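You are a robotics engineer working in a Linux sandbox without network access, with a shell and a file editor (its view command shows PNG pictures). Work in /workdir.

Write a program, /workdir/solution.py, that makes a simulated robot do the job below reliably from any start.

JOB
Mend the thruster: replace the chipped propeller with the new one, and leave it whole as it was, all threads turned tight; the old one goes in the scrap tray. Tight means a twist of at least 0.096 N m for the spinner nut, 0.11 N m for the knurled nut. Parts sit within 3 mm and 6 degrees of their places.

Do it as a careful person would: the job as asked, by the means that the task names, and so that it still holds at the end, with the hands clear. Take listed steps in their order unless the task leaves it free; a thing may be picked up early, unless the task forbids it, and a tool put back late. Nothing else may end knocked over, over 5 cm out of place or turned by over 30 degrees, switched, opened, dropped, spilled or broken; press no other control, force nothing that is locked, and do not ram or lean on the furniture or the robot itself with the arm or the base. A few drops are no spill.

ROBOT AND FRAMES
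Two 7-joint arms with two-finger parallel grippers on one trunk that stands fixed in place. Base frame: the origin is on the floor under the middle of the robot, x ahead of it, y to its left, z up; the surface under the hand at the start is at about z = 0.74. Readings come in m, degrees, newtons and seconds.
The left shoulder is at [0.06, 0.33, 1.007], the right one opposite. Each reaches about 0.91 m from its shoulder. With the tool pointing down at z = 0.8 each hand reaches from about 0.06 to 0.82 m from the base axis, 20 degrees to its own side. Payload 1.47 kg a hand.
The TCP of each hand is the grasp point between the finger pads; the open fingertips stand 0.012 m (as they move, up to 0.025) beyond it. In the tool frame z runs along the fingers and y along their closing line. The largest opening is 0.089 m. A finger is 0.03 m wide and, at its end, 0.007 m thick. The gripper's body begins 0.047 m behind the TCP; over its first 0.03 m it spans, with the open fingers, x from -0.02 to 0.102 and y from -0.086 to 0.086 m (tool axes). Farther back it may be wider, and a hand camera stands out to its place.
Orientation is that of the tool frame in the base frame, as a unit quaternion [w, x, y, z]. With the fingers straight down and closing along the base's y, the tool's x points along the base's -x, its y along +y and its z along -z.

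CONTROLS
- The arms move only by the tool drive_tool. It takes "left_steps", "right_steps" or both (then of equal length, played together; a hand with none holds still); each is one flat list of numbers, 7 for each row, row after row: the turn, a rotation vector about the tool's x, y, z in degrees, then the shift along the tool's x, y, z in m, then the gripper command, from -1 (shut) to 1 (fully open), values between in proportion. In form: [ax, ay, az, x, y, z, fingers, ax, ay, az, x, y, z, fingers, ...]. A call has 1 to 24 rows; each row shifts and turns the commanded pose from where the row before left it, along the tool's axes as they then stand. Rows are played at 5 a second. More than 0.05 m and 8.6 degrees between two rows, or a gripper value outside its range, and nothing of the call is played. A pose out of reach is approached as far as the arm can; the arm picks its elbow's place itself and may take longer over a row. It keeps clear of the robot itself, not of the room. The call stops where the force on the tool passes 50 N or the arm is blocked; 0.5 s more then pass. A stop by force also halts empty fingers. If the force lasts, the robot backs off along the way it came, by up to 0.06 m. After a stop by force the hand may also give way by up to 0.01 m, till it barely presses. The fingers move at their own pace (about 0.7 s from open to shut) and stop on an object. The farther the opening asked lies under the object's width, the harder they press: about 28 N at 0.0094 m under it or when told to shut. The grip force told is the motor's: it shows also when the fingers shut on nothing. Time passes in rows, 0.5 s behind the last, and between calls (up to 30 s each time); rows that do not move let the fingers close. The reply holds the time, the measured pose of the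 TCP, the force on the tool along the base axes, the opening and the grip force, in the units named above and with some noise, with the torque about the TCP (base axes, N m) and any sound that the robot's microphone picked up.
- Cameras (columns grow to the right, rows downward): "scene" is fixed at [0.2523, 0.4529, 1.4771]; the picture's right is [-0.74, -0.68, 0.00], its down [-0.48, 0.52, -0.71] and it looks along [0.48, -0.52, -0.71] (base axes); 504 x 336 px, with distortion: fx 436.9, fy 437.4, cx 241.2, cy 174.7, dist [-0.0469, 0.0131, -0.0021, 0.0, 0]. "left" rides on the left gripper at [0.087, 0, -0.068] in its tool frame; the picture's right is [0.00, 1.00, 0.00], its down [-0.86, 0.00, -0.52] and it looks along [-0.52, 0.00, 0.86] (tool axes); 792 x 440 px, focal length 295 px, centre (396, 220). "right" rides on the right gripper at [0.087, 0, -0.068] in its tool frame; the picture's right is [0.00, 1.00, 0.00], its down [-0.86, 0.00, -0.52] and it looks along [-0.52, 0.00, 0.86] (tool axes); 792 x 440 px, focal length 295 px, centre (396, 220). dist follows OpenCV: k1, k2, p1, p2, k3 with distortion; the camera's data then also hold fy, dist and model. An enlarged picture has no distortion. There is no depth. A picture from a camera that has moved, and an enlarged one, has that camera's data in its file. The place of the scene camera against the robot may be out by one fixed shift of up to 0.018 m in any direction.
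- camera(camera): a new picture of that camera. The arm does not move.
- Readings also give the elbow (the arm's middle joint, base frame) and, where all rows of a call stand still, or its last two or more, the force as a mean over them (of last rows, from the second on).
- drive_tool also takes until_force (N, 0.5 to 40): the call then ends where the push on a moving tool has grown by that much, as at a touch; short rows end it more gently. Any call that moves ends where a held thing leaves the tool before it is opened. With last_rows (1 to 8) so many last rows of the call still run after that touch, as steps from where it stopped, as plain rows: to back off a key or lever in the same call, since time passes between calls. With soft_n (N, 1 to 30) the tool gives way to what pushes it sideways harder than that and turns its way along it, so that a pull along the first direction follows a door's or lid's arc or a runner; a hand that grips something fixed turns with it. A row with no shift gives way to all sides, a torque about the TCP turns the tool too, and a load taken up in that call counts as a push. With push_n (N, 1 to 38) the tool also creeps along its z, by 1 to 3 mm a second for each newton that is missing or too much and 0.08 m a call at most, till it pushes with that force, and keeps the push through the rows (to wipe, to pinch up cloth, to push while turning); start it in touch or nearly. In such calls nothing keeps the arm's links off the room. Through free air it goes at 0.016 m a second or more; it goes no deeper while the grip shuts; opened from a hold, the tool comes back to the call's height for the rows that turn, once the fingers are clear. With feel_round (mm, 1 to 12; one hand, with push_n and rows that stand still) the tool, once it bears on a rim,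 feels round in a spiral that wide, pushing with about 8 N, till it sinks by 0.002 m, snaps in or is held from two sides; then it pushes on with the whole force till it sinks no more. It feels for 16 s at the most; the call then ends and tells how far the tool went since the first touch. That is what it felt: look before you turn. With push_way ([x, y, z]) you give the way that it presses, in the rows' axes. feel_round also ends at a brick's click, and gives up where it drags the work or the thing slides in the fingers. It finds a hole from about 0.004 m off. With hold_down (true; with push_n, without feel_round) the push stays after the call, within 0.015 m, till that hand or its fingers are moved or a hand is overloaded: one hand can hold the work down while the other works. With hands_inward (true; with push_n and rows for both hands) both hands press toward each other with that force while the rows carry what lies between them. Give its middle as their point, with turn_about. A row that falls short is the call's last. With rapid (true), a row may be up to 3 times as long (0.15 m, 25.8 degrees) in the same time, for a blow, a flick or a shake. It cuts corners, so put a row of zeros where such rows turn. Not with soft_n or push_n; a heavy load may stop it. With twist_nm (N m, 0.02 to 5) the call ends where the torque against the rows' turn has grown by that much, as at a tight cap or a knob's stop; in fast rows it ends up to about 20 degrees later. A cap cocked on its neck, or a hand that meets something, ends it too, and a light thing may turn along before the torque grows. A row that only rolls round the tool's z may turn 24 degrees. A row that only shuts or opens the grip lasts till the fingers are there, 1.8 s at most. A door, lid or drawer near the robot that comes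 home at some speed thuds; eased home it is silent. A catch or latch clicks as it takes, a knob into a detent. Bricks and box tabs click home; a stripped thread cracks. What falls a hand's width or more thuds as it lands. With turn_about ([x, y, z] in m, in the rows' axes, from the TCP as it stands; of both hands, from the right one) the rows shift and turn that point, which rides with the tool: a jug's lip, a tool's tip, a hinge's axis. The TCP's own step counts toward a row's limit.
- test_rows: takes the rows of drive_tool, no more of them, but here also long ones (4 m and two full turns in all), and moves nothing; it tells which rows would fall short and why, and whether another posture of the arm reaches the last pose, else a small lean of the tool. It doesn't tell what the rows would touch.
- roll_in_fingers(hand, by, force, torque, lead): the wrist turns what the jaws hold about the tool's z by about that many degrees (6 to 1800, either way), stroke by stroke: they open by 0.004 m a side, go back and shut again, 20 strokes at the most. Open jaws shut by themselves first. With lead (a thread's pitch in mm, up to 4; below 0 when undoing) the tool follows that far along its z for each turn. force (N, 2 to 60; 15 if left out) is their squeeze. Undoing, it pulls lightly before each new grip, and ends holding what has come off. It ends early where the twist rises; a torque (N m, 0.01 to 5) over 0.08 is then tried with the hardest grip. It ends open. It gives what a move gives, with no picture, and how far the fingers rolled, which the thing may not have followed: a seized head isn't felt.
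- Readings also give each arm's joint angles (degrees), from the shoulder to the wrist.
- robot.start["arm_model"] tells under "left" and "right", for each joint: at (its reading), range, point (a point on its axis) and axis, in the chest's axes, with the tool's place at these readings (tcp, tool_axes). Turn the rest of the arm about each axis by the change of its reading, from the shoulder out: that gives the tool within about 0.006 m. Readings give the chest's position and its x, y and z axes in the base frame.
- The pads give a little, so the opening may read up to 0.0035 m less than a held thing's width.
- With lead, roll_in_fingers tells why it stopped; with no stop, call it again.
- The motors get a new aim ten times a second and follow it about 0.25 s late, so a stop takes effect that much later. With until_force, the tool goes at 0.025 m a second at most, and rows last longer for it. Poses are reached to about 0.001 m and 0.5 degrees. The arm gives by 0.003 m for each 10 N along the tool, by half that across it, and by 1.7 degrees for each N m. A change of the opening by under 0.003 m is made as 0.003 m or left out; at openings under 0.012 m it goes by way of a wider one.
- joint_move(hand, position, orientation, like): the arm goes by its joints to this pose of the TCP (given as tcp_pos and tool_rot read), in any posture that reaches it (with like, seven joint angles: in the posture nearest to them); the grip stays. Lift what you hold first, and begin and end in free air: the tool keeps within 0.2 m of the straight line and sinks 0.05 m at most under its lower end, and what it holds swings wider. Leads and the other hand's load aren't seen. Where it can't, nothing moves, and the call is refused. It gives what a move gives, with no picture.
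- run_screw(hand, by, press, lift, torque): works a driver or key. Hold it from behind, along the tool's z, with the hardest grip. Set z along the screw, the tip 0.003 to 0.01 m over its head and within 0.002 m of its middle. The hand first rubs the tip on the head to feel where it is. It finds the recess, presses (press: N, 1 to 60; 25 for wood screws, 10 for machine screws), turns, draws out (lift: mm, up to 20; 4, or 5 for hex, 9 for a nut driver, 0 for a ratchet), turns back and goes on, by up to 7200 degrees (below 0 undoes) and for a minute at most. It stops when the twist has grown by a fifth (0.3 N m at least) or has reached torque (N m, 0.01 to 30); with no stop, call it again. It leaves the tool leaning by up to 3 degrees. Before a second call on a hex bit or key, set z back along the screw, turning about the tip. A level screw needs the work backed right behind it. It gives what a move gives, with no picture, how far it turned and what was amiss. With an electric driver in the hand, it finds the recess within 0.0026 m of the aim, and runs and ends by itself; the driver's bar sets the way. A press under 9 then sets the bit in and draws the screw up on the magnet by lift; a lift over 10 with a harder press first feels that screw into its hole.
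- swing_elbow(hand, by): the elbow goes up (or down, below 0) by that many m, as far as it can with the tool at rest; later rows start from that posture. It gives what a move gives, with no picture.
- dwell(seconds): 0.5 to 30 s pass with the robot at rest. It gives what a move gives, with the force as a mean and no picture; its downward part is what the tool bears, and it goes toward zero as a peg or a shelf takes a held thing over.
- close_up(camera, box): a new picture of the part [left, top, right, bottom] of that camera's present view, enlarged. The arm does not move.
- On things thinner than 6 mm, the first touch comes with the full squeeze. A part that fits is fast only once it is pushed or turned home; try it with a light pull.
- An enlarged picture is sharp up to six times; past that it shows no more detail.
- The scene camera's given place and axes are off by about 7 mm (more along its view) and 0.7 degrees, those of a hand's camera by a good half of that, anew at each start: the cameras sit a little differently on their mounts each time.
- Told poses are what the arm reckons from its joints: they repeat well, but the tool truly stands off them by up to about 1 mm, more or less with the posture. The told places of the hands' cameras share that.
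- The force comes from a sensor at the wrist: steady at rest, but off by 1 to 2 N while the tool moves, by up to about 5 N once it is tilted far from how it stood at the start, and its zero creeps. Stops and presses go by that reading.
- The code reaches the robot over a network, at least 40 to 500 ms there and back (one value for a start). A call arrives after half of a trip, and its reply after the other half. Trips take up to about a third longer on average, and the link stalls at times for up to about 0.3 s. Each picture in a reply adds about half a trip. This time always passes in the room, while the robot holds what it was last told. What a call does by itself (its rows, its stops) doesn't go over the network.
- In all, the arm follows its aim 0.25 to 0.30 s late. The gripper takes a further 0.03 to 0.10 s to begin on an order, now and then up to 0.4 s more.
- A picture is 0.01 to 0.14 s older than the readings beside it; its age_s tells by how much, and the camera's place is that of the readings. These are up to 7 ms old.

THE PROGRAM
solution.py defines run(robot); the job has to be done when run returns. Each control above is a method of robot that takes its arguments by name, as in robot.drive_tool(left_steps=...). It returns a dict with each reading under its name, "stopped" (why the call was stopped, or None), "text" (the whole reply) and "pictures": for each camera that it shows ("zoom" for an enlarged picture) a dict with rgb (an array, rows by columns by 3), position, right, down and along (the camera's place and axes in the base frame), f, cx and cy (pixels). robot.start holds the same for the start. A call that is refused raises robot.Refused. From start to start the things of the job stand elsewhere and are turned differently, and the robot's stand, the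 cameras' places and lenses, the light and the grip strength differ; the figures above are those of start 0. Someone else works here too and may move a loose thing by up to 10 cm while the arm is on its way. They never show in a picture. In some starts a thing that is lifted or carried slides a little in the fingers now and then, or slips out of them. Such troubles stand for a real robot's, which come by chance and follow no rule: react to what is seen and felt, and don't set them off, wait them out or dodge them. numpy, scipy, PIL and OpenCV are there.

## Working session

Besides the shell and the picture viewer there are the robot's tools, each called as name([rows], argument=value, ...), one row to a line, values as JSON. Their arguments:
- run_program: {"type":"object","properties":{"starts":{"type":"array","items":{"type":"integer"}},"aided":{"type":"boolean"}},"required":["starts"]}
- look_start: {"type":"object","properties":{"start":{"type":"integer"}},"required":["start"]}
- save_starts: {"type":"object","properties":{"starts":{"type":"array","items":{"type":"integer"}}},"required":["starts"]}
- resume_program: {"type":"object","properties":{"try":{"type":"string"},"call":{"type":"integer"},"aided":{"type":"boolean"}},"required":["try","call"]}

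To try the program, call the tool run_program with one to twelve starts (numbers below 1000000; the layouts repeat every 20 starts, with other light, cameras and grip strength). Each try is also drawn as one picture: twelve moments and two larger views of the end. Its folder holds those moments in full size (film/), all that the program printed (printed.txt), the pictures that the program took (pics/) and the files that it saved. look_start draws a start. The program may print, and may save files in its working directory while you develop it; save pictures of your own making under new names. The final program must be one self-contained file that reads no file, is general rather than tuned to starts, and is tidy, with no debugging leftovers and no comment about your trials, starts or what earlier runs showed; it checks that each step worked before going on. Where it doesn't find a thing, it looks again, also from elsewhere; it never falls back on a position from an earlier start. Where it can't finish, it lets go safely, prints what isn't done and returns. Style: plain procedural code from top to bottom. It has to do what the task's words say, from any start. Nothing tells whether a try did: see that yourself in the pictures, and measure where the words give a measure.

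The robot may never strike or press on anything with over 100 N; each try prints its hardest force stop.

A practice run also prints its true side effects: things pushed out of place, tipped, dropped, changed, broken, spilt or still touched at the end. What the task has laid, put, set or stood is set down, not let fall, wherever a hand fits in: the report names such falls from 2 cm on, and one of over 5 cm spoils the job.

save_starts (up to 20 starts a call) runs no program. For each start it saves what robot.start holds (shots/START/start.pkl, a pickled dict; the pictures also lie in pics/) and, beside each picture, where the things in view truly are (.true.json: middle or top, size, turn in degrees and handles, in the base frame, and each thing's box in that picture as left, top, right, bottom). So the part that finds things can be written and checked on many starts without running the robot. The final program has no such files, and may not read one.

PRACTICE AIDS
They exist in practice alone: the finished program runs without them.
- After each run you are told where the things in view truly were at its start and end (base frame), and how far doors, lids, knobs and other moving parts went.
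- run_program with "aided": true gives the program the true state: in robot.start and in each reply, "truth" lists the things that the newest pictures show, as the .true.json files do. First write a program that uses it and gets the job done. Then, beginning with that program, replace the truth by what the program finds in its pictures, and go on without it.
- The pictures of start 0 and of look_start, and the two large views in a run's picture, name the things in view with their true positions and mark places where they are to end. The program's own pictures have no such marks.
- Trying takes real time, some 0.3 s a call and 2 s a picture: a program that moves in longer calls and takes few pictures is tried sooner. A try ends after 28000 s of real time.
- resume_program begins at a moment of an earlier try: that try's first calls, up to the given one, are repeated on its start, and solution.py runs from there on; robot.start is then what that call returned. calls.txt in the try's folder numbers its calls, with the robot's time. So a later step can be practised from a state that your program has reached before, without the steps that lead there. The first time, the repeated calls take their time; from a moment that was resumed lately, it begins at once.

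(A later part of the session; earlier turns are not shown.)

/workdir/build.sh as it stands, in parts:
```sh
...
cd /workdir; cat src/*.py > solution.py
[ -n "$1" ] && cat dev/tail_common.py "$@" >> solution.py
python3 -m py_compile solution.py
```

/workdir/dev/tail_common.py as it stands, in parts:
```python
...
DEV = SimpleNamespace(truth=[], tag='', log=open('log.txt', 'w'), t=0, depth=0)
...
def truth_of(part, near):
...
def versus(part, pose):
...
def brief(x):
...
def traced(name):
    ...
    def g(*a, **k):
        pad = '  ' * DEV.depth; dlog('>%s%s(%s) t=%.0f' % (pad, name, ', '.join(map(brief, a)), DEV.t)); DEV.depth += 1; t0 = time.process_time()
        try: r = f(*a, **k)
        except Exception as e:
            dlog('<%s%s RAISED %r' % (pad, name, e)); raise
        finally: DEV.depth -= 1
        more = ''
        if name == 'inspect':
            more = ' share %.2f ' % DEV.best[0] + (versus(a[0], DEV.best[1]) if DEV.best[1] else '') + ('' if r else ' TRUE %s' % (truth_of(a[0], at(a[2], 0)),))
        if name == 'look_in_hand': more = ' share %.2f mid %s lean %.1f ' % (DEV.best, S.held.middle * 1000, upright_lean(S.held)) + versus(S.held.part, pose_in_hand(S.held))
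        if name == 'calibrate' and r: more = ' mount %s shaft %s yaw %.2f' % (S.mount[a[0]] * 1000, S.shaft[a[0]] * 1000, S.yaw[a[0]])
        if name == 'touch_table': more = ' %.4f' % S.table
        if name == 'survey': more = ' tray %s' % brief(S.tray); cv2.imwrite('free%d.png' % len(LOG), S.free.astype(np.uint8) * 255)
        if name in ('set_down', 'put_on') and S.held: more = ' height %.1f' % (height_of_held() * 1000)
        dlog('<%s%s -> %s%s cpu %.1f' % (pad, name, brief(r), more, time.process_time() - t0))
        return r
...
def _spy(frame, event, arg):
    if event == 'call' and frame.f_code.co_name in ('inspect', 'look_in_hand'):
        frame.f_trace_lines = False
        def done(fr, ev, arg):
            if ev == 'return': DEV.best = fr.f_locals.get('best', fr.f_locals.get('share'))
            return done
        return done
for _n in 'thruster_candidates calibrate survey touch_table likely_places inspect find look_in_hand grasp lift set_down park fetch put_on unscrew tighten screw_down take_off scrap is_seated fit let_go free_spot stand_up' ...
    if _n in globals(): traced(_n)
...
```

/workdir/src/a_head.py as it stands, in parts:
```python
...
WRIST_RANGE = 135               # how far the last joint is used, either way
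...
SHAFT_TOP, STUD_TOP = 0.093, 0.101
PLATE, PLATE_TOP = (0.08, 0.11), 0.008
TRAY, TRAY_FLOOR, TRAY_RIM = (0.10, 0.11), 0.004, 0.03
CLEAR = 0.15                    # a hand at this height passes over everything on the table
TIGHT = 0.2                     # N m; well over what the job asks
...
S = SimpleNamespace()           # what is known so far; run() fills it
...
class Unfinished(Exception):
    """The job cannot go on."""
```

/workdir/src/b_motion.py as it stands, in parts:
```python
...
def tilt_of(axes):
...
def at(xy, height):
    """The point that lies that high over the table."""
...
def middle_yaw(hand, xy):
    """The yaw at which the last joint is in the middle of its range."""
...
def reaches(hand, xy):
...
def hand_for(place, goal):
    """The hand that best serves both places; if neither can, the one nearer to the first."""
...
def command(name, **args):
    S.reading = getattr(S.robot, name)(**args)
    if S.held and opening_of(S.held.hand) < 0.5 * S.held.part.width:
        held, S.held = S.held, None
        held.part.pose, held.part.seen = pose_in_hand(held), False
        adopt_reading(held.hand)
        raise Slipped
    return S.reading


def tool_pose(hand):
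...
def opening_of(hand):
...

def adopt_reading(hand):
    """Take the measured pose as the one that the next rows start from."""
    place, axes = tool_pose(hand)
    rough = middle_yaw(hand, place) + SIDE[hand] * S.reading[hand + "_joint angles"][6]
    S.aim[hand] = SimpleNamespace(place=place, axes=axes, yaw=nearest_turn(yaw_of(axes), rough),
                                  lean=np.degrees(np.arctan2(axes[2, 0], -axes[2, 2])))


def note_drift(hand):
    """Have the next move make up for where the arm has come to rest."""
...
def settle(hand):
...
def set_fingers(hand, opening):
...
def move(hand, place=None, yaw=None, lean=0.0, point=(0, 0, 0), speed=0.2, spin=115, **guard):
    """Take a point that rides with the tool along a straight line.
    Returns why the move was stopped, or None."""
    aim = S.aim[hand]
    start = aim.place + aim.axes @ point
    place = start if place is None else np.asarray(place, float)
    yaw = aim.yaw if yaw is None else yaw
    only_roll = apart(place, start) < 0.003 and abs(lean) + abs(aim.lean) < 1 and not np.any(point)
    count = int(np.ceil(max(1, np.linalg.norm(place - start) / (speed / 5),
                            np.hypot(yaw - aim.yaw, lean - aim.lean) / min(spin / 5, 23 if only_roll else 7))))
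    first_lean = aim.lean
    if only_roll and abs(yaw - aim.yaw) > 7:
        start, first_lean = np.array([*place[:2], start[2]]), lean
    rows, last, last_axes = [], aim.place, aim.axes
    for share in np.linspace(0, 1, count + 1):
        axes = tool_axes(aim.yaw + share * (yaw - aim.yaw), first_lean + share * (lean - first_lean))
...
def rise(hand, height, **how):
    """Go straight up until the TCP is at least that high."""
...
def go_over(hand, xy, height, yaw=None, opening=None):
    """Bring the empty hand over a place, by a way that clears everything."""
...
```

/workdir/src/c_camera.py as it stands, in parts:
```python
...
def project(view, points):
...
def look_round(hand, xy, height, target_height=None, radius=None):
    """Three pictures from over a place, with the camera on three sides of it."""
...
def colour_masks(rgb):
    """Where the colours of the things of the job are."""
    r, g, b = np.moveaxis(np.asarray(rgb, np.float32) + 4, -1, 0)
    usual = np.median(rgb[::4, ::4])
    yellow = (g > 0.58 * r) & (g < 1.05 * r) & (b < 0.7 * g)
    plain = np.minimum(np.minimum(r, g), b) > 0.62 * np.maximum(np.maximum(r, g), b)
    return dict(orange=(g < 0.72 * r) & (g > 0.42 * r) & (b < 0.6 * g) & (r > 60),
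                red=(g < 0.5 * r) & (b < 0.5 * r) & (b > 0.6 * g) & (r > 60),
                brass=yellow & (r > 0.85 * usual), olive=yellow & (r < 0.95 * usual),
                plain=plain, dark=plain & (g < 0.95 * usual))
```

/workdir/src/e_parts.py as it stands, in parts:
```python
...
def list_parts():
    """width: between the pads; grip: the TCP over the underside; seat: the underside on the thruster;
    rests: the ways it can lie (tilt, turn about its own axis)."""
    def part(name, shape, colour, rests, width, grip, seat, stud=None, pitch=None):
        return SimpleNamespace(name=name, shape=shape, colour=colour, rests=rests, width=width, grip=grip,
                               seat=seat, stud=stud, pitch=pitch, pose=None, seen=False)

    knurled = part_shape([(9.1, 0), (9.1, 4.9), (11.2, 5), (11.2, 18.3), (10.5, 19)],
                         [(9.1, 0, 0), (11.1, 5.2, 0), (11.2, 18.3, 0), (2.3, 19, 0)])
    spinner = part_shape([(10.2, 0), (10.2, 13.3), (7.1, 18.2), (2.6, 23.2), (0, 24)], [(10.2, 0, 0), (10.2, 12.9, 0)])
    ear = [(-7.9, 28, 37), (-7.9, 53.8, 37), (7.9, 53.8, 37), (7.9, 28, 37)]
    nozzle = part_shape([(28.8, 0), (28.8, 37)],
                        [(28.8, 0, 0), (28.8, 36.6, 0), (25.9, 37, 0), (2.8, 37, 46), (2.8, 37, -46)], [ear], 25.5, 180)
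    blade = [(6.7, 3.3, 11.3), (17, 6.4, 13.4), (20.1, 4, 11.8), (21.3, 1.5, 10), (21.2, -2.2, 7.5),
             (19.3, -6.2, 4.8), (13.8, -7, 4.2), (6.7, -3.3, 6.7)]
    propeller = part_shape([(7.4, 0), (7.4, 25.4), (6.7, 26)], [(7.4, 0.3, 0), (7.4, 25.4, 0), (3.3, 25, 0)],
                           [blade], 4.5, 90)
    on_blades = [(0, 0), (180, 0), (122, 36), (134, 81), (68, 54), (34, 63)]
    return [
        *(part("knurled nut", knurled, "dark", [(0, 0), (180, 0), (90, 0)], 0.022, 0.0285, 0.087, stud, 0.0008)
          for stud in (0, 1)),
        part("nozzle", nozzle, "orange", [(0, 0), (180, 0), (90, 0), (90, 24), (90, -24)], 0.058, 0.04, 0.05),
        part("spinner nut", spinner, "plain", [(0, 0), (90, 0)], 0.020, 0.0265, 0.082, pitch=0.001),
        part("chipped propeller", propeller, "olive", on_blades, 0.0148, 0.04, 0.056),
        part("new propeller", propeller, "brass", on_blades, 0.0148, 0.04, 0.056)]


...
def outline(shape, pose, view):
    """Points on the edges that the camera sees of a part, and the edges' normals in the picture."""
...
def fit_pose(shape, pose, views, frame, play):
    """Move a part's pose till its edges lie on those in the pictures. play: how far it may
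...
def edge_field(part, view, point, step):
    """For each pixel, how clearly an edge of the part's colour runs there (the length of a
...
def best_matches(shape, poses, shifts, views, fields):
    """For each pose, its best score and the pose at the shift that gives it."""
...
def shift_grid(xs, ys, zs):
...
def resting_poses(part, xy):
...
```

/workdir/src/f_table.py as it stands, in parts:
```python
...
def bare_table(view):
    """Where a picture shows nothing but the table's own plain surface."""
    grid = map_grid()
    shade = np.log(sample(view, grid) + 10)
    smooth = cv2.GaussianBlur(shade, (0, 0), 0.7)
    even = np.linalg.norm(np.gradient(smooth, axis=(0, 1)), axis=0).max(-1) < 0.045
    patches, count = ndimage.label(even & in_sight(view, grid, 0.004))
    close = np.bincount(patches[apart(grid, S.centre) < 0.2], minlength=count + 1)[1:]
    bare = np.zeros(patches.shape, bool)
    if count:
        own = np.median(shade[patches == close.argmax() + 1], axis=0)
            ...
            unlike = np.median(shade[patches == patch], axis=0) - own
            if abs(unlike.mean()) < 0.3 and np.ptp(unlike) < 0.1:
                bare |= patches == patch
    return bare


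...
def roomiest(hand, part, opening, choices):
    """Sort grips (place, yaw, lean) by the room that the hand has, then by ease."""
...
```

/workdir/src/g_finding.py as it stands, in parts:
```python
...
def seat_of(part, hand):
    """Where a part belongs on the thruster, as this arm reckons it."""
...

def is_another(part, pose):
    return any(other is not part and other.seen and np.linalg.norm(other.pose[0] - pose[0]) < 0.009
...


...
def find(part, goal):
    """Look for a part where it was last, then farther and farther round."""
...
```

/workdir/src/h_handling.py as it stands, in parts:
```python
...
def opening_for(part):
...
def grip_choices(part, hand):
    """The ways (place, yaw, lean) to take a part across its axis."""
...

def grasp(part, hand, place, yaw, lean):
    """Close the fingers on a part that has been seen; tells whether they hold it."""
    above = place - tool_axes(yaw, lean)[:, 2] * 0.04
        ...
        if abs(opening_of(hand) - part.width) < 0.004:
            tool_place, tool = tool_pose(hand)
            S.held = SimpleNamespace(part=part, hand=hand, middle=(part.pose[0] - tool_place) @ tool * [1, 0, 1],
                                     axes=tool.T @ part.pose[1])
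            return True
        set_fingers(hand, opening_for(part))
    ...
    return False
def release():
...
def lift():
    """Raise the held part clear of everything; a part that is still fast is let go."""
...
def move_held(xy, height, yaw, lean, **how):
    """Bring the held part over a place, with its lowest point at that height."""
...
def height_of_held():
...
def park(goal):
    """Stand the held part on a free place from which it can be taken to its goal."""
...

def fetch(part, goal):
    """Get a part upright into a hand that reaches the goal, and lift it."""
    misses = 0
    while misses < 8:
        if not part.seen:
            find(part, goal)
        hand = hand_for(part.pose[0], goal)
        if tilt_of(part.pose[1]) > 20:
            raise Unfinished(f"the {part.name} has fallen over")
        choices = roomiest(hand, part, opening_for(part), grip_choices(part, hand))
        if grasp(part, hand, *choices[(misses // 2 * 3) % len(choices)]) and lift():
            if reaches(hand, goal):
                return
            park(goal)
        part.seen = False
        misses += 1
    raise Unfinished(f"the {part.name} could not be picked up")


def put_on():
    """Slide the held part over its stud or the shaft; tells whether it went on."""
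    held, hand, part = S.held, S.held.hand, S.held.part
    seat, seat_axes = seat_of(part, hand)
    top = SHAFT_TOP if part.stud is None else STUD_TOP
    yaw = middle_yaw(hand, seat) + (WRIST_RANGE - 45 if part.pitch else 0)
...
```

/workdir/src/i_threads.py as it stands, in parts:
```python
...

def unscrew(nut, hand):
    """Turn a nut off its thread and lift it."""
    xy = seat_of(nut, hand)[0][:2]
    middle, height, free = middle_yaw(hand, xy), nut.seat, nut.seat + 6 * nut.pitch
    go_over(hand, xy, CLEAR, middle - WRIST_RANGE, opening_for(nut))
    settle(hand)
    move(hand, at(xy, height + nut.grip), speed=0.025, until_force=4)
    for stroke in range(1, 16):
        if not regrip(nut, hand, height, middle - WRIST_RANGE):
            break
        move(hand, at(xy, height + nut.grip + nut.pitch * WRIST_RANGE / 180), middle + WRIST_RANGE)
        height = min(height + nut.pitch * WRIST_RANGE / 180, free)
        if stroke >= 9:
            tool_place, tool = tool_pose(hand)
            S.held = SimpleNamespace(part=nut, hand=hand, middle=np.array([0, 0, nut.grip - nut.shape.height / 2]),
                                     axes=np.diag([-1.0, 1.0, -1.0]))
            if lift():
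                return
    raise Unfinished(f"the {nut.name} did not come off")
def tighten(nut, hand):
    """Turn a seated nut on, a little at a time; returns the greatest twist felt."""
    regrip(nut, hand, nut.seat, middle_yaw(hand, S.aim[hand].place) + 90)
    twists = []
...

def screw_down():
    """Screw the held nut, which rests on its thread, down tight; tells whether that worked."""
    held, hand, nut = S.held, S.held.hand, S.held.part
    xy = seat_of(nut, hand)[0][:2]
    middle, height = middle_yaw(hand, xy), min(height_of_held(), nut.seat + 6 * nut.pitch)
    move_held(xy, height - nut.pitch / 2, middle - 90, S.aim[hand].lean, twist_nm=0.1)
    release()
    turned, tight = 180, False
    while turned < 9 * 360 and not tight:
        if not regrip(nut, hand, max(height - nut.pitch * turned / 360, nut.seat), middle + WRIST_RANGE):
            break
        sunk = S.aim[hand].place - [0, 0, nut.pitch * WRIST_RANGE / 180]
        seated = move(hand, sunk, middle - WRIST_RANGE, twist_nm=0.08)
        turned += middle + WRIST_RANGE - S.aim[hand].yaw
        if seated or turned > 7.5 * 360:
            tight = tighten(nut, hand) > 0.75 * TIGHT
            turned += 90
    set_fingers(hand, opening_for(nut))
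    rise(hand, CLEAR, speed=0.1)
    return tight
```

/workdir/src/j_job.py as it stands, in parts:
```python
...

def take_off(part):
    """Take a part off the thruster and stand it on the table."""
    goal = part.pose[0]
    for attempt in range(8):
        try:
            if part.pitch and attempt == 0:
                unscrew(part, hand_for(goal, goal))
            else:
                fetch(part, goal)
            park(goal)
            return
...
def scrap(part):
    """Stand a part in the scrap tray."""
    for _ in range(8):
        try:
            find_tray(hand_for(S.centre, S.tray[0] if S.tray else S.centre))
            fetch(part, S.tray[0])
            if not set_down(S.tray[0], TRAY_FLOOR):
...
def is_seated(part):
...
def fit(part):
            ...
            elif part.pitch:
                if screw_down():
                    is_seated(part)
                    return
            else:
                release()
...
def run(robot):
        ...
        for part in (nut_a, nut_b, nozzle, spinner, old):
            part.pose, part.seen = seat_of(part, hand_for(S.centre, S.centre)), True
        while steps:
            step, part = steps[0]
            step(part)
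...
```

View /tmp/a.png

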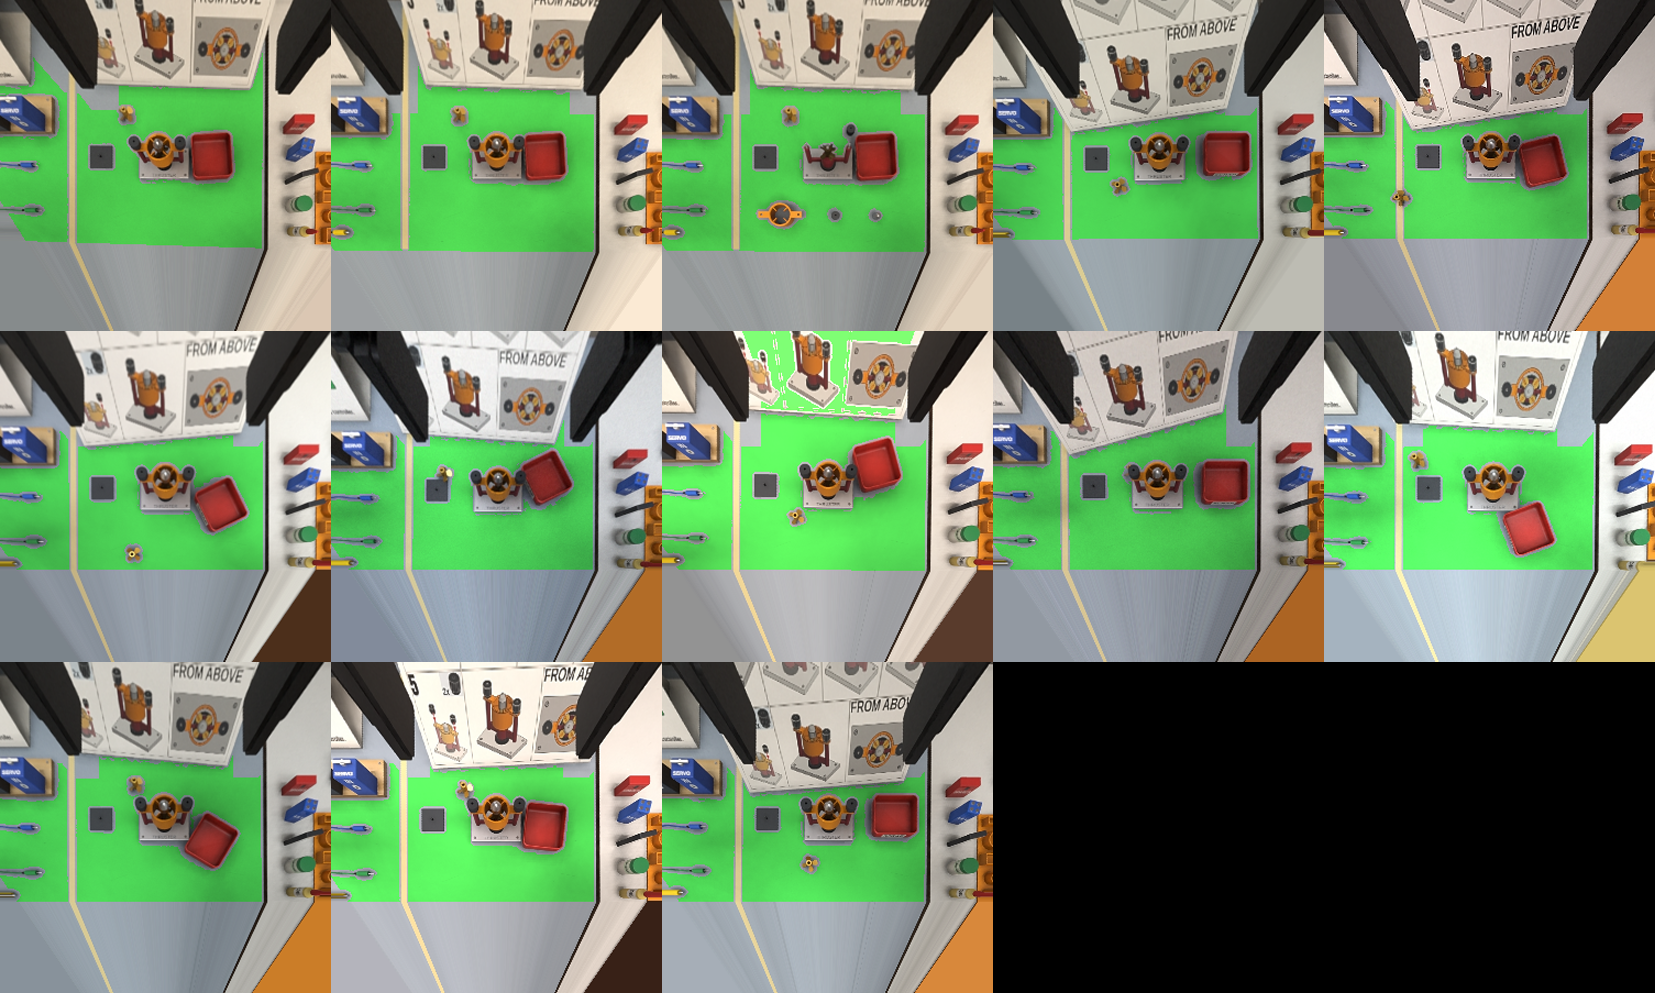

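```bash
cd /workdir && cat > /tmp/ed.py <<'EOF'
def rep(f,a,b,n=1):
    p='/workdir/src/'+f if '/' not in f else '/workdir/'+f; s=open(p).read()
    assert s.count(a)>=1,(f,a)
    assert n==0 or s.count(a)==n,(f,a,s.count(a))
    open(p,'w').write(s.replace(a,b))
def redef(f,name,text):
    import re
    p='/workdir/src/'+f; s=open(p).read()
    m=re.search(r'^def '+name+r'\(.*?(?=^def |^# ----|\Z)',s,re.S|re.M); assert m,name
    t=text.strip('\n')
    tail=s[m.end():]
    s=s[:m.start()]+(t+'\n'+('\n\n' if tail else '') if t else '')+tail
    open(p,'w').write(s.rstrip('\n')+'\n')
EOF
cp /tmp/ed.py dev/ed.py; python3 - <<'EOF'
exec(open('/workdir/dev/ed.py').read())
rep('f_table.py','abs(unlike.mean()) < 0.3 and','abs(unlike.mean()) < 0.17 and')
rep('b_motion.py','abs(lean) + abs(aim.lean) < 1 and','lean == 0 and abs(aim.lean) < 2 and')
rep('b_motion.py','''    if S.held and opening_of(S.held.hand) < 0.5 * S.held.part.width:''','''    if S.held and opening_of(S.held.hand) < 0.6 * S.held.part.width:''')
rep('b_motion.py','''        if why:
            adopt_reading(hand)
''','''        if why:
            adopt_reading(hand)
            if "left the tool" in why:
                settle(hand)
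''')
rep('c_camera.py','usual = np.median(rgb[::4, ::4])','usual = np.median(rgb[::4, ::4].max(-1))')
rep('c_camera.py','(r > 0.85 * usual), olive=yellow & (r < 0.95 * usual)','(r > 0.75 * usual), olive=yellow & (r < 0.75 * usual)')
rep('e_parts.py','pose=None, seen=False)','turned=2400 if pitch else 0, pose=None, seen=False)')
rep('e_parts.py','''rests: the ways it can lie (tilt, turn about its own axis)."""''','''rests: the ways it can lie (tilt, turn about its own axis); turned: how far it is screwed on."""''')
redef('g_finding.py','is_another','''
def lookalikes(part):
    return [other for other in S.parts if other is not part and abs(other.shape.reach - part.shape.reach) < 0.005]


def is_another(part, pose):
    return any(other.seen and np.linalg.norm(other.pose[0] - pose[0]) < 0.012 for other in lookalikes(part))


def colour_share(part, pose, view):
    """How much of a part's picture has its colour."""
    points = outline(part.shape, pose, view)[0]
    area = np.zeros(view.rgb.shape[:2], np.uint8)
    if len(points) > 2:
        cv2.fillConvexPoly(area, cv2.convexHull(project(view, points).astype(np.int32)), 1)
    return (colour_masks(view.rgb)[part.colour] * area).sum() / (area.sum() + 1)
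''')
redef('g_finding.py','inspect','''
def examine(part, views, xy, floors):
    """How well a part near a place explains the pictures, and the pose in which it does so best."""
    fields = [edge_field(part, view, at(xy, floors[1]), 0.0015) for view in views]
    run = np.arange(-0.018, 0.0181, 0.0015)
    poses = [(middle + [0, 0, floors[0]], axes) for middle, axes in resting_poses(part, xy)]
    matches = best_matches(part.shape, poses, shift_grid(run, run, np.array(floors) - floors[0]), views, fields)
    best, tried = (0, None), []
    for score, pose in matches:
        tilt = round(tilt_of(pose[1]))
        if tried.count(tilt) < 2 and score > max(0.1, 0.6 * matches[0][0]):
            tried.append(tilt)
            pose, _ = fit_pose(part.shape, pose, views, np.eye(3), [0.003, 0.003, 0.002, 6, 6, 10])
            shares = [fit_pose(part.shape, pose, [view], view.axes, [5e-4, 5e-4, 1e-4, 0.1, 0.1, 0.1])[1]
                      * min(1, colour_share(part, pose, view) / 0.3) for view in views]
            best = max(best, (np.average(sorted(shares), weights=[1, 3, 3]), pose), key=lambda item: item[0])
    return best


def inspect(part, hand, xy, floors=(0, TRAY_FLOOR, PLATE_TOP)):
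    """Look closely for a part at a place, from three sides; note its pose if it is there."""
    height = floors[1] + part.shape.height / 2
    views = look_round(hand, xy, max(CLEAR, height + 0.07), height, part.shape.reach + 0.028)
    share, pose = examine(part, views, xy, floors)
    if share < 0.45 or is_another(part, pose):
        return False
    rivals = {other.colour: other for other in lookalikes(part) if other.colour != part.colour}
    if any(examine(rival, views, pose[0], floors)[0] > share for rival in rivals.values()):
        return False
    part.pose, part.seen = pose, True
    return True
''')
rep('h_handling.py','''            tool_place, tool = tool_pose(hand)
            S.held = SimpleNamespace(part=part, hand=hand, middle=(part.pose[0] - tool_place) @ tool * [1, 0, 1],
                                     axes=tool.T @ part.pose[1])
            return True''','''            note_held(part, hand)
            return True''')
rep('h_handling.py','''def grasp(''','''def note_held(part, hand):
    place, axes = tool_pose(hand)
    S.held = SimpleNamespace(part=part, hand=hand, axes=axes.T @ part.pose[1],
                             middle=(part.pose[0] - place) @ axes * [1, 0, 1])


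def grasp(''')
redef('h_handling.py','fetch','')
rep('j_job.py','def take_off(part)','''def fetch(part, goal):
    """Get a part upright into a hand that reaches the goal, and lift it."""
    for miss in range(8):
        if part.turned:
            unscrew(part, hand_for(part.pose[0], goal))
        else:
            if not part.seen:
                find(part, goal)
            hand = hand_for(part.pose[0], goal)
            if tilt_of(part.pose[1]) > 20:
                raise Unfinished(f"the {part.name} has fallen over")
            choices = roomiest(hand, part, opening_for(part), grip_choices(part, hand))
            grasp(part, hand, *choices[miss // 2 * 3 % len(choices)])
        if S.held and not lift() and part.pitch:
            part.turned = 540
        if S.held and reaches(S.held.hand, goal):
            return
        if S.held:
            park(goal)
        part.seen = False
    raise Unfinished(f"the {part.name} could not be picked up")


def take_off(part)''')
rep('j_job.py','''    for attempt in range(8):
        try:
            if part.pitch and attempt == 0:
                unscrew(part, hand_for(goal, goal))
            else:
                fetch(part, goal)
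''','''    for _ in range(8):
        try:
            fetch(part, goal)
''')
rep('j_job.py','''                if screw_down():
                    is_seated(part)
                    return
''','''                tight = screw_down()
                if tight and (is_seated(part) or part.turned > 4.5 * 360):
                    return
''')
rep('j_job.py','''            part.pose, part.seen = seat_of(part, hand_for(S.centre, S.centre)), True
''','''            part.pose, part.seen = seat_of(part, hand_for(S.centre, S.centre)), True
        find(new, S.centre)
''')
redef('i_threads.py','unscrew','''
def unscrew(nut, hand):
    """Turn a nut off its thread and keep hold of it."""
    seat, axes = seat_of(nut, hand)
    middle, stroke = middle_yaw(hand, seat), 2 * WRIST_RANGE
    go_over(hand, seat, CLEAR, middle - WRIST_RANGE, opening_for(nut))
    settle(hand)
    move(hand, at(seat, height_on_thread(nut) + nut.grip), speed=0.025, until_force=4)
    while nut.turned:
        held = regrip(nut, hand, middle - WRIST_RANGE)
        nut.turned = max(nut.turned - stroke, 0) if held else 0
        if not held:
            set_fingers(hand, opening_for(nut))
            return
        move(hand, at(seat, height_on_thread(nut) + nut.grip), middle + WRIST_RANGE)
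    nut.pose = at(seat, height_on_thread(nut) + nut.shape.height / 2), axes
    note_held(nut, hand)
''')
redef('i_threads.py','regrip','''
def height_on_thread(nut):
    return nut.seat + nut.pitch * np.clip(THREAD_TURNS - nut.turned / 360, 0, THREAD_TURNS)


def regrip(nut, hand, yaw):
    """Open, roll round the nut and close on it again; tells whether it is there."""
    set_fingers(hand, opening_for(nut))
    note_drift(hand)
    move(hand, at(seat_of(nut, hand)[0], height_on_thread(nut) + nut.grip), yaw)
    set_fingers(hand, 0)
    return abs(opening_of(hand) - nut.width) < 0.004
''')
rep('i_threads.py','regrip(nut, hand, nut.seat, middle_yaw','regrip(nut, hand, middle_yaw')
redef('i_threads.py','screw_down','''
def screw_down():
    """Screw the held nut, which rests on its thread, down; tells whether it got tight."""
    hand, nut = S.held.hand, S.held.part
    seat = seat_of(nut, hand)[0]
    middle, first_yaw = middle_yaw(hand, seat), S.aim[hand].yaw
    move_held(seat, height_of_held() - nut.pitch / 2, middle - 90, S.aim[hand].lean, twist_nm=0.1)
    release()
    nut.turned, tight = first_yaw - S.aim[hand].yaw, False
    while nut.turned < (THREAD_TURNS + 3) * 360 and not tight and regrip(nut, hand, middle + WRIST_RANGE):
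        nut.turned += 2 * WRIST_RANGE
        seated = move(hand, at(seat, height_on_thread(nut) + nut.grip), middle - WRIST_RANGE, twist_nm=0.08)
        nut.turned -= S.aim[hand].yaw - (middle - WRIST_RANGE)
        if seated or nut.turned > (THREAD_TURNS + 1) * 360:
            tight = tighten(nut, hand) > 0.75 * TIGHT
            nut.turned += 30 if tight else 90
    set_fingers(hand, opening_for(nut))
    rise(hand, CLEAR, speed=0.1)
    return tight
''')
rep('a_head.py','PLATE, PLATE_TOP','THREAD_TURNS = 6\nPLATE, PLATE_TOP')
rep('dev/tail_common.py',"""        if name == 'inspect':
            more = ' share %.2f ' % DEV.best[0] + (versus(a[0], DEV.best[1]) if DEV.best[1] else '') + ('' if r else ' TRUE %s' % (truth_of(a[0], at(a[2], 0)),))""",
"""        if name == 'examine': more = ' share %.2f ' % r[0] + (versus(a[0], r[1]) + ' col %.2f' % np.median([colour_share(a[0], r[1], v) for v in a[1]]) if r[1] else '')
        if name == 'inspect' and not r: more = ' TRUE %s' % (truth_of(a[0], at(a[2], 0)),)
        if name == 'screw_down': more = ' turned %s' % [round(p.turned) for p in S.parts]""")
rep('dev/tail_common.py',"likely_places inspect","likely_places examine inspect")
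rep('dev/tail_common.py',"in ('inspect', 'look_in_hand')","in ('look_in_hand',)")
rep('dev/tail_common.py',"(pad, name, brief(r), more,","(pad, name, '' if name == 'examine' else brief(r), more,")
EOF
./build.sh dev/tail_none.py; python3 /tmp/t1.py | sed 's/np.float64//g' | head -9
```

```text
knurled nut [22, 23, 24] True (array([396.41,   9.2 , 750.47]), (0.41622839704513), (0.0011807935953565376)) 2.1492295265197754
spinner nut [44, 45, 46] True (array([ 396.14, -100.93,  753.61]), (1.4927735523709718), (-0.007868541323933604)) 2.1331679821014404
nozzle [35, 36, 37] True (array([395.97, 148.5 , 758.5 ]), (0.24524458171045707), (0.13098169718776792)) 2.661162853240967
new propeller [55, 56, 58] True (array([664.04, 130.85, 753.89]), (0.7751062804401345), (48.18770902155003)) 4.961194753646851
chipped propeller [49, 50, 51] True (array([535.29,  29.38, 810.09]), (0.7387425659777159), (43.44955189469236)) 4.490387678146362
spinner nut [22, 23, 24] False False 1.8166539669036865
knurled nut [44, 45, 46] False False 1.399062156677246
new propeller [49, 50, 51] False False 1.8673017024993896
chipped propeller [55, 56, 58] False False 2.1990537643432617
```

run_program(starts=[0,1,5,11], aided=true)

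```text
start 0: the program ran to its end; ended at 885 s after 520 calls; force stops 0; side effects: none; picture: runs/009_start0/film.png
truly, at the start (base frame, m): new propeller middle [0.664, 0.131, 0.753], turned -85.0 degrees; propeller nozzle middle [0.535, 0.03, 0.808], turned -90.0 degrees; spinner nut middle [0.535, 0.03, 0.834], turned -90.0 degrees; knurled nut middle [0.535, 0.076, 0.836], turned -90.0 degrees; knurled nut middle [0.535, -0.016, 0.836], turned -90.0 degrees; chipped propeller middle [0.535, 0.03, 0.809], turned -90.0 degrees; scrap top [0.547, -0.093, 0.744], turned -176.0 degrees; shaft oiler middle [0.355, -0.312, 0.781], turned -97.0 degrees; scrap tray middle [0.547, -0.093, 0.755], turned -176.0 degrees; grease pot middle [0.423, -0.313, 0.763], turned -83.0 degrees; cell tester middle [0.491, -0.313, 0.772], turned -76.0 degrees; green plug middle [0.411, 0.381, 0.746], turned -179.0 degrees; receiver battery middle [0.559, -0.313, 0.768], turned -104.0 degrees; blue plug middle [0.531, 0.391, 0.746], turned -179.0 degrees
truly, at the end (base frame, m): new propeller middle [0.535, 0.03, 0.809], turned -178.0 degrees; propeller nozzle middle [0.385, 0.156, 0.758], turned -88.0 degrees; spinner nut middle [0.535, 0.03, 0.834], turned -161.0 degrees; knurled nut middle [0.415, -0.04, 0.749], turned -39.0 degrees; knurled nut middle [0.414, 0.031, 0.749], turned -172.0 degrees; chipped propeller middle [0.544, -0.093, 0.757], turned -87.0 degrees; scrap top [0.547, -0.093, 0.744], turned -176.0 degrees; shaft oiler middle [0.355, -0.312, 0.781], turned -97.0 degrees; yellow plug middle [0.351, 0.448, 0.747], turned -179.0 degrees; grease pot middle [0.423, -0.313, 0.763], turned -83.0 degrees; green plug middle [0.411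, 0.381, 0.746], turned -179.0 degrees; cell tester middle [0.491, -0.313, 0.772], turned -76.0 degrees; pond caddy middle [0.445, -0.512, 0.755], turned -90.0 degrees; red plug middle [0.469, 0.538, 0.747], turned -1.0 degrees; blue plug middle [0.531, 0.391, 0.746], turned -179.0 degrees; receiver battery middle [0.559, -0.313, 0.768], turned -104.0 degrees
Stopped: row 1 steps farther than a row can; nothing moved. Not done: fit the spinner nut, fit the nozzle, fit the knurled nut, fit the knurled nut

start 1: the program ran to its end; ended at 822 s after 490 calls; force stops 0; side effects: none; picture: runs/009_start1/film.png
truly, at the start (base frame, m): new propeller middle [0.479, -0.013, 0.753], turned 108.0 degrees; propeller nozzle middle [0.535, -0.12, 0.808], turned -90.0 degrees; spinner nut middle [0.535, -0.12, 0.834], turned -90.0 degrees; knurled nut middle [0.535, -0.074, 0.836], turned -90.0 degrees; knurled nut middle [0.535, -0.166, 0.836], turned -90.0 degrees; chipped propeller middle [0.535, -0.12, 0.809], turned -90.0 degrees; scrap top [0.555, -0.29, 0.744], turned -90.0 degrees; green plug middle [0.411, 0.231, 0.746], turned -179.0 degrees; yellow plug middle [0.351, 0.298, 0.747], turned -179.0 degrees; blue plug middle [0.531, 0.241, 0.746], turned -179.0 degrees; shaft oiler middle [0.355, -0.462, 0.781], turned -97.0 degrees; scrap tray middle [0.555, -0.29, 0.755], turned -90.0 degrees; grease pot middle [0.423, -0.462, 0.763], turned -83.0 degrees; cell tester middle [0.491, -0.462, 0.772], turned -76.0 degrees; receiver battery middle [0.559, -0.462, 0.768], turned -104.0 degrees; red plug middle [0.469, 0.388, 0.747], turned -1.0 degrees
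truly, at the end (base frame, m): new propeller middle [0.535, -0.12, 0.809], turned 88.0 degrees; propeller nozzle middle [0.362, -0.285, 0.758], turned -96.0 degrees; spinner nut middle [0.535, -0.12, 0.834], turned 167.0 degrees; knurled nut middle [0.415, -0.188, 0.749], turned 180.0 degrees; knurled nut middle [0.414, -0.12, 0.749], turned 173.0 degrees; chipped propeller middle [0.548, -0.272, 0.757], turned -91.0 degrees; scrap top [0.555, -0.29, 0.744], turned -90.0 degrees; shaft oiler middle [0.355, -0.462, 0.781], turned -97.0 degrees; grease pot middle [0.423, -0.462, 0.763], turned -83.0 degrees; cell tester middle [0.491, -0.462, 0.772], turned -76.0 degrees; green plug middle [0.411, 0.231, 0.746], turned -179.0 degrees; receiver battery middle [0.559, -0.462, 0.768], turned -104.0 degrees; scrap tray middle [0.555, -0.29, 0.755], turned -90.0 degrees; pond caddy middle [0.445, -0.662, 0.755], turned -90.0 degrees; spares case middle [0.627, -0.462, 0.763], turned -90.0 degrees
Stopped: row 1 steps farther than a row can; nothing moved. Not done: fit the spinner nut, fit the nozzle, fit the knurled nut, fit the knurled nut

start 5: the program ran to its end; ended at 970 s after 532 calls; force stops 0; side effects: none; picture: runs/009_start5/film.png
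truly, at the start (base frame, m): new propeller middle [0.376, 0.115, 0.753], turned -86.0 degrees; propeller nozzle middle [0.535, 0.03, 0.808], turned -90.0 degrees; spinner nut middle [0.535, 0.03, 0.834], turned -90.0 degrees; knurled nut middle [0.535, 0.076, 0.836], turned -90.0 degrees; knurled nut middle [0.535, -0.016, 0.836], turned -90.0 degrees; chipped propeller middle [0.535, 0.03, 0.809], turned -90.0 degrees; scrap top [0.501, -0.11, 0.744], turned -154.0 degrees; cell tester middle [0.491, -0.312, 0.772], turned -76.0 degrees; grease pot middle [0.423, -0.312, 0.763], turned -83.0 degrees; shaft oiler middle [0.355, -0.312, 0.781], turned -97.0 degrees; scrap tray middle [0.501, -0.11, 0.755], turned -154.0 degrees; green plug middle [0.411, 0.381, 0.746], turned -179.0 degrees; receiver battery middle [0.559, -0.312, 0.768], turned -104.0 degrees; blue plug middle [0.531, 0.391, 0.746], turned -179.0 degrees; spares case middle [0.627, -0.312, 0.763], turned -90.0 degrees; yellow plug middle [0.351, 0.448, 0.747], turned -179.0 degrees
truly, at the end (base frame, m): new propeller middle [0.535, 0.03, 0.809], turned -179.0 degrees; propeller nozzle middle [0.445, 0.191, 0.758], turned -95.0 degrees; spinner nut middle [0.535, 0.03, 0.834], turned -160.0 degrees; knurled nut middle [0.398, -0.035, 0.749], turned 156.0 degrees; knurled nut middle [0.415, 0.03, 0.749], turned -174.0 degrees; chipped propeller middle [0.502, -0.111, 0.757], turned -131.0 degrees; scrap top [0.501, -0.11, 0.744], turned -154.0 degrees; shaft oiler middle [0.355, -0.312, 0.781], turned -97.0 degrees; yellow plug middle [0.351, 0.448, 0.747], turned -179.0 degrees; grease pot middle [0.423, -0.312, 0.763], turned -83.0 degrees; green plug middle [0.411, 0.381, 0.746], turned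 -179.0 degrees; cell tester middle [0.491, -0.312, 0.772], turned -76.0 degrees; pond caddy middle [0.445, -0.512, 0.755], turned -90.0 degrees; red plug middle [0.469, 0.538, 0.747], turned -1.0 degrees; blue plug middle [0.531, 0.391, 0.746], turned -179.0 degrees; receiver battery middle [0.559, -0.312, 0.768], turned -104.0 degrees
Stopped: row 1 steps farther than a row can; nothing moved. Not done: fit the spinner nut, fit the nozzle, fit the knurled nut, fit the knurled nut

start 11: the program ran to its end; ended at 651 s after 335 calls; force stops 0; side effects: none; picture: runs/009_start11/film.png
truly, at the start (base frame, m): new propeller middle [0.539, 0.148, 0.754], turned -107.0 degrees; propeller nozzle middle [0.485, 0.08, 0.808], turned -90.0 degrees; spinner nut middle [0.485, 0.08, 0.834], turned -90.0 degrees; knurled nut middle [0.485, 0.126, 0.836], turned -90.0 degrees; knurled nut middle [0.485, 0.034, 0.836], turned -90.0 degrees; chipped propeller middle [0.485, 0.08, 0.809], turned -90.0 degrees; scrap top [0.505, -0.09, 0.744], turned -90.0 degrees; cell tester middle [0.441, -0.262, 0.772], turned -76.0 degrees; receiver battery middle [0.509, -0.262, 0.768], turned -104.0 degrees; grease pot middle [0.373, -0.262, 0.763], turned -83.0 degrees; scrap tray middle [0.505, -0.09, 0.755], turned -90.0 degrees; shaft oiler middle [0.305, -0.262, 0.781], turned -97.0 degrees; spares case middle [0.577, -0.262, 0.763], turned -90.0 degrees; green plug middle [0.361, 0.431, 0.746], turned -179.0 degrees; blue plug middle [0.481, 0.441, 0.746], turned -179.0 degrees; pond caddy middle [0.395, -0.462, 0.755], turned -90.0 degrees
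truly, at the end (base frame, m): new propeller middle [0.539, 0.148, 0.754], turned -107.0 degrees; propeller nozzle middle [0.339, 0.213, 0.758], turned -83.0 degrees; spinner nut middle [0.33, 0.051, 0.75], turned -106.0 degrees; knurled nut middle [0.365, 0.011, 0.749], turned -39.0 degrees; knurled nut middle [0.365, 0.08, 0.749], turned -76.0 degrees; chipped propeller middle [0.485, 0.08, 0.809], turned -90.0 degrees; scrap top [0.505, -0.09, 0.744], turned -90.0 degrees; green plug middle [0.361, 0.431, 0.746], turned -179.0 degrees; shaft oiler middle [0.305, -0.262, 0.781], turned -97.0 degrees; pond caddy middle [0.395, -0.462, 0.755], turned -90.0 degrees; yellow plug middle [0.301, 0.498, 0.747], turned -179.0 degrees; grease pot middle [0.373, -0.262, 0.763], turned -83.0 degrees; cell tester middle [0.441, -0.262, 0.772], turned -76.0 degrees; blue plug middle [0.481, 0.441, 0.746], turned -179.0 degrees; receiver battery middle [0.509, -0.262, 0.768], turned -104.0 degrees; red plug middle [0.419, 0.588, 0.747], turned -1.0 degrees
Stopped: the spinner nut has fallen over. Not done: take off the spinner nut, scrap the chipped propeller, fit the new propeller, fit the spinner nut, fit the nozzle, fit the knurled nut, fit the knurled nut
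```

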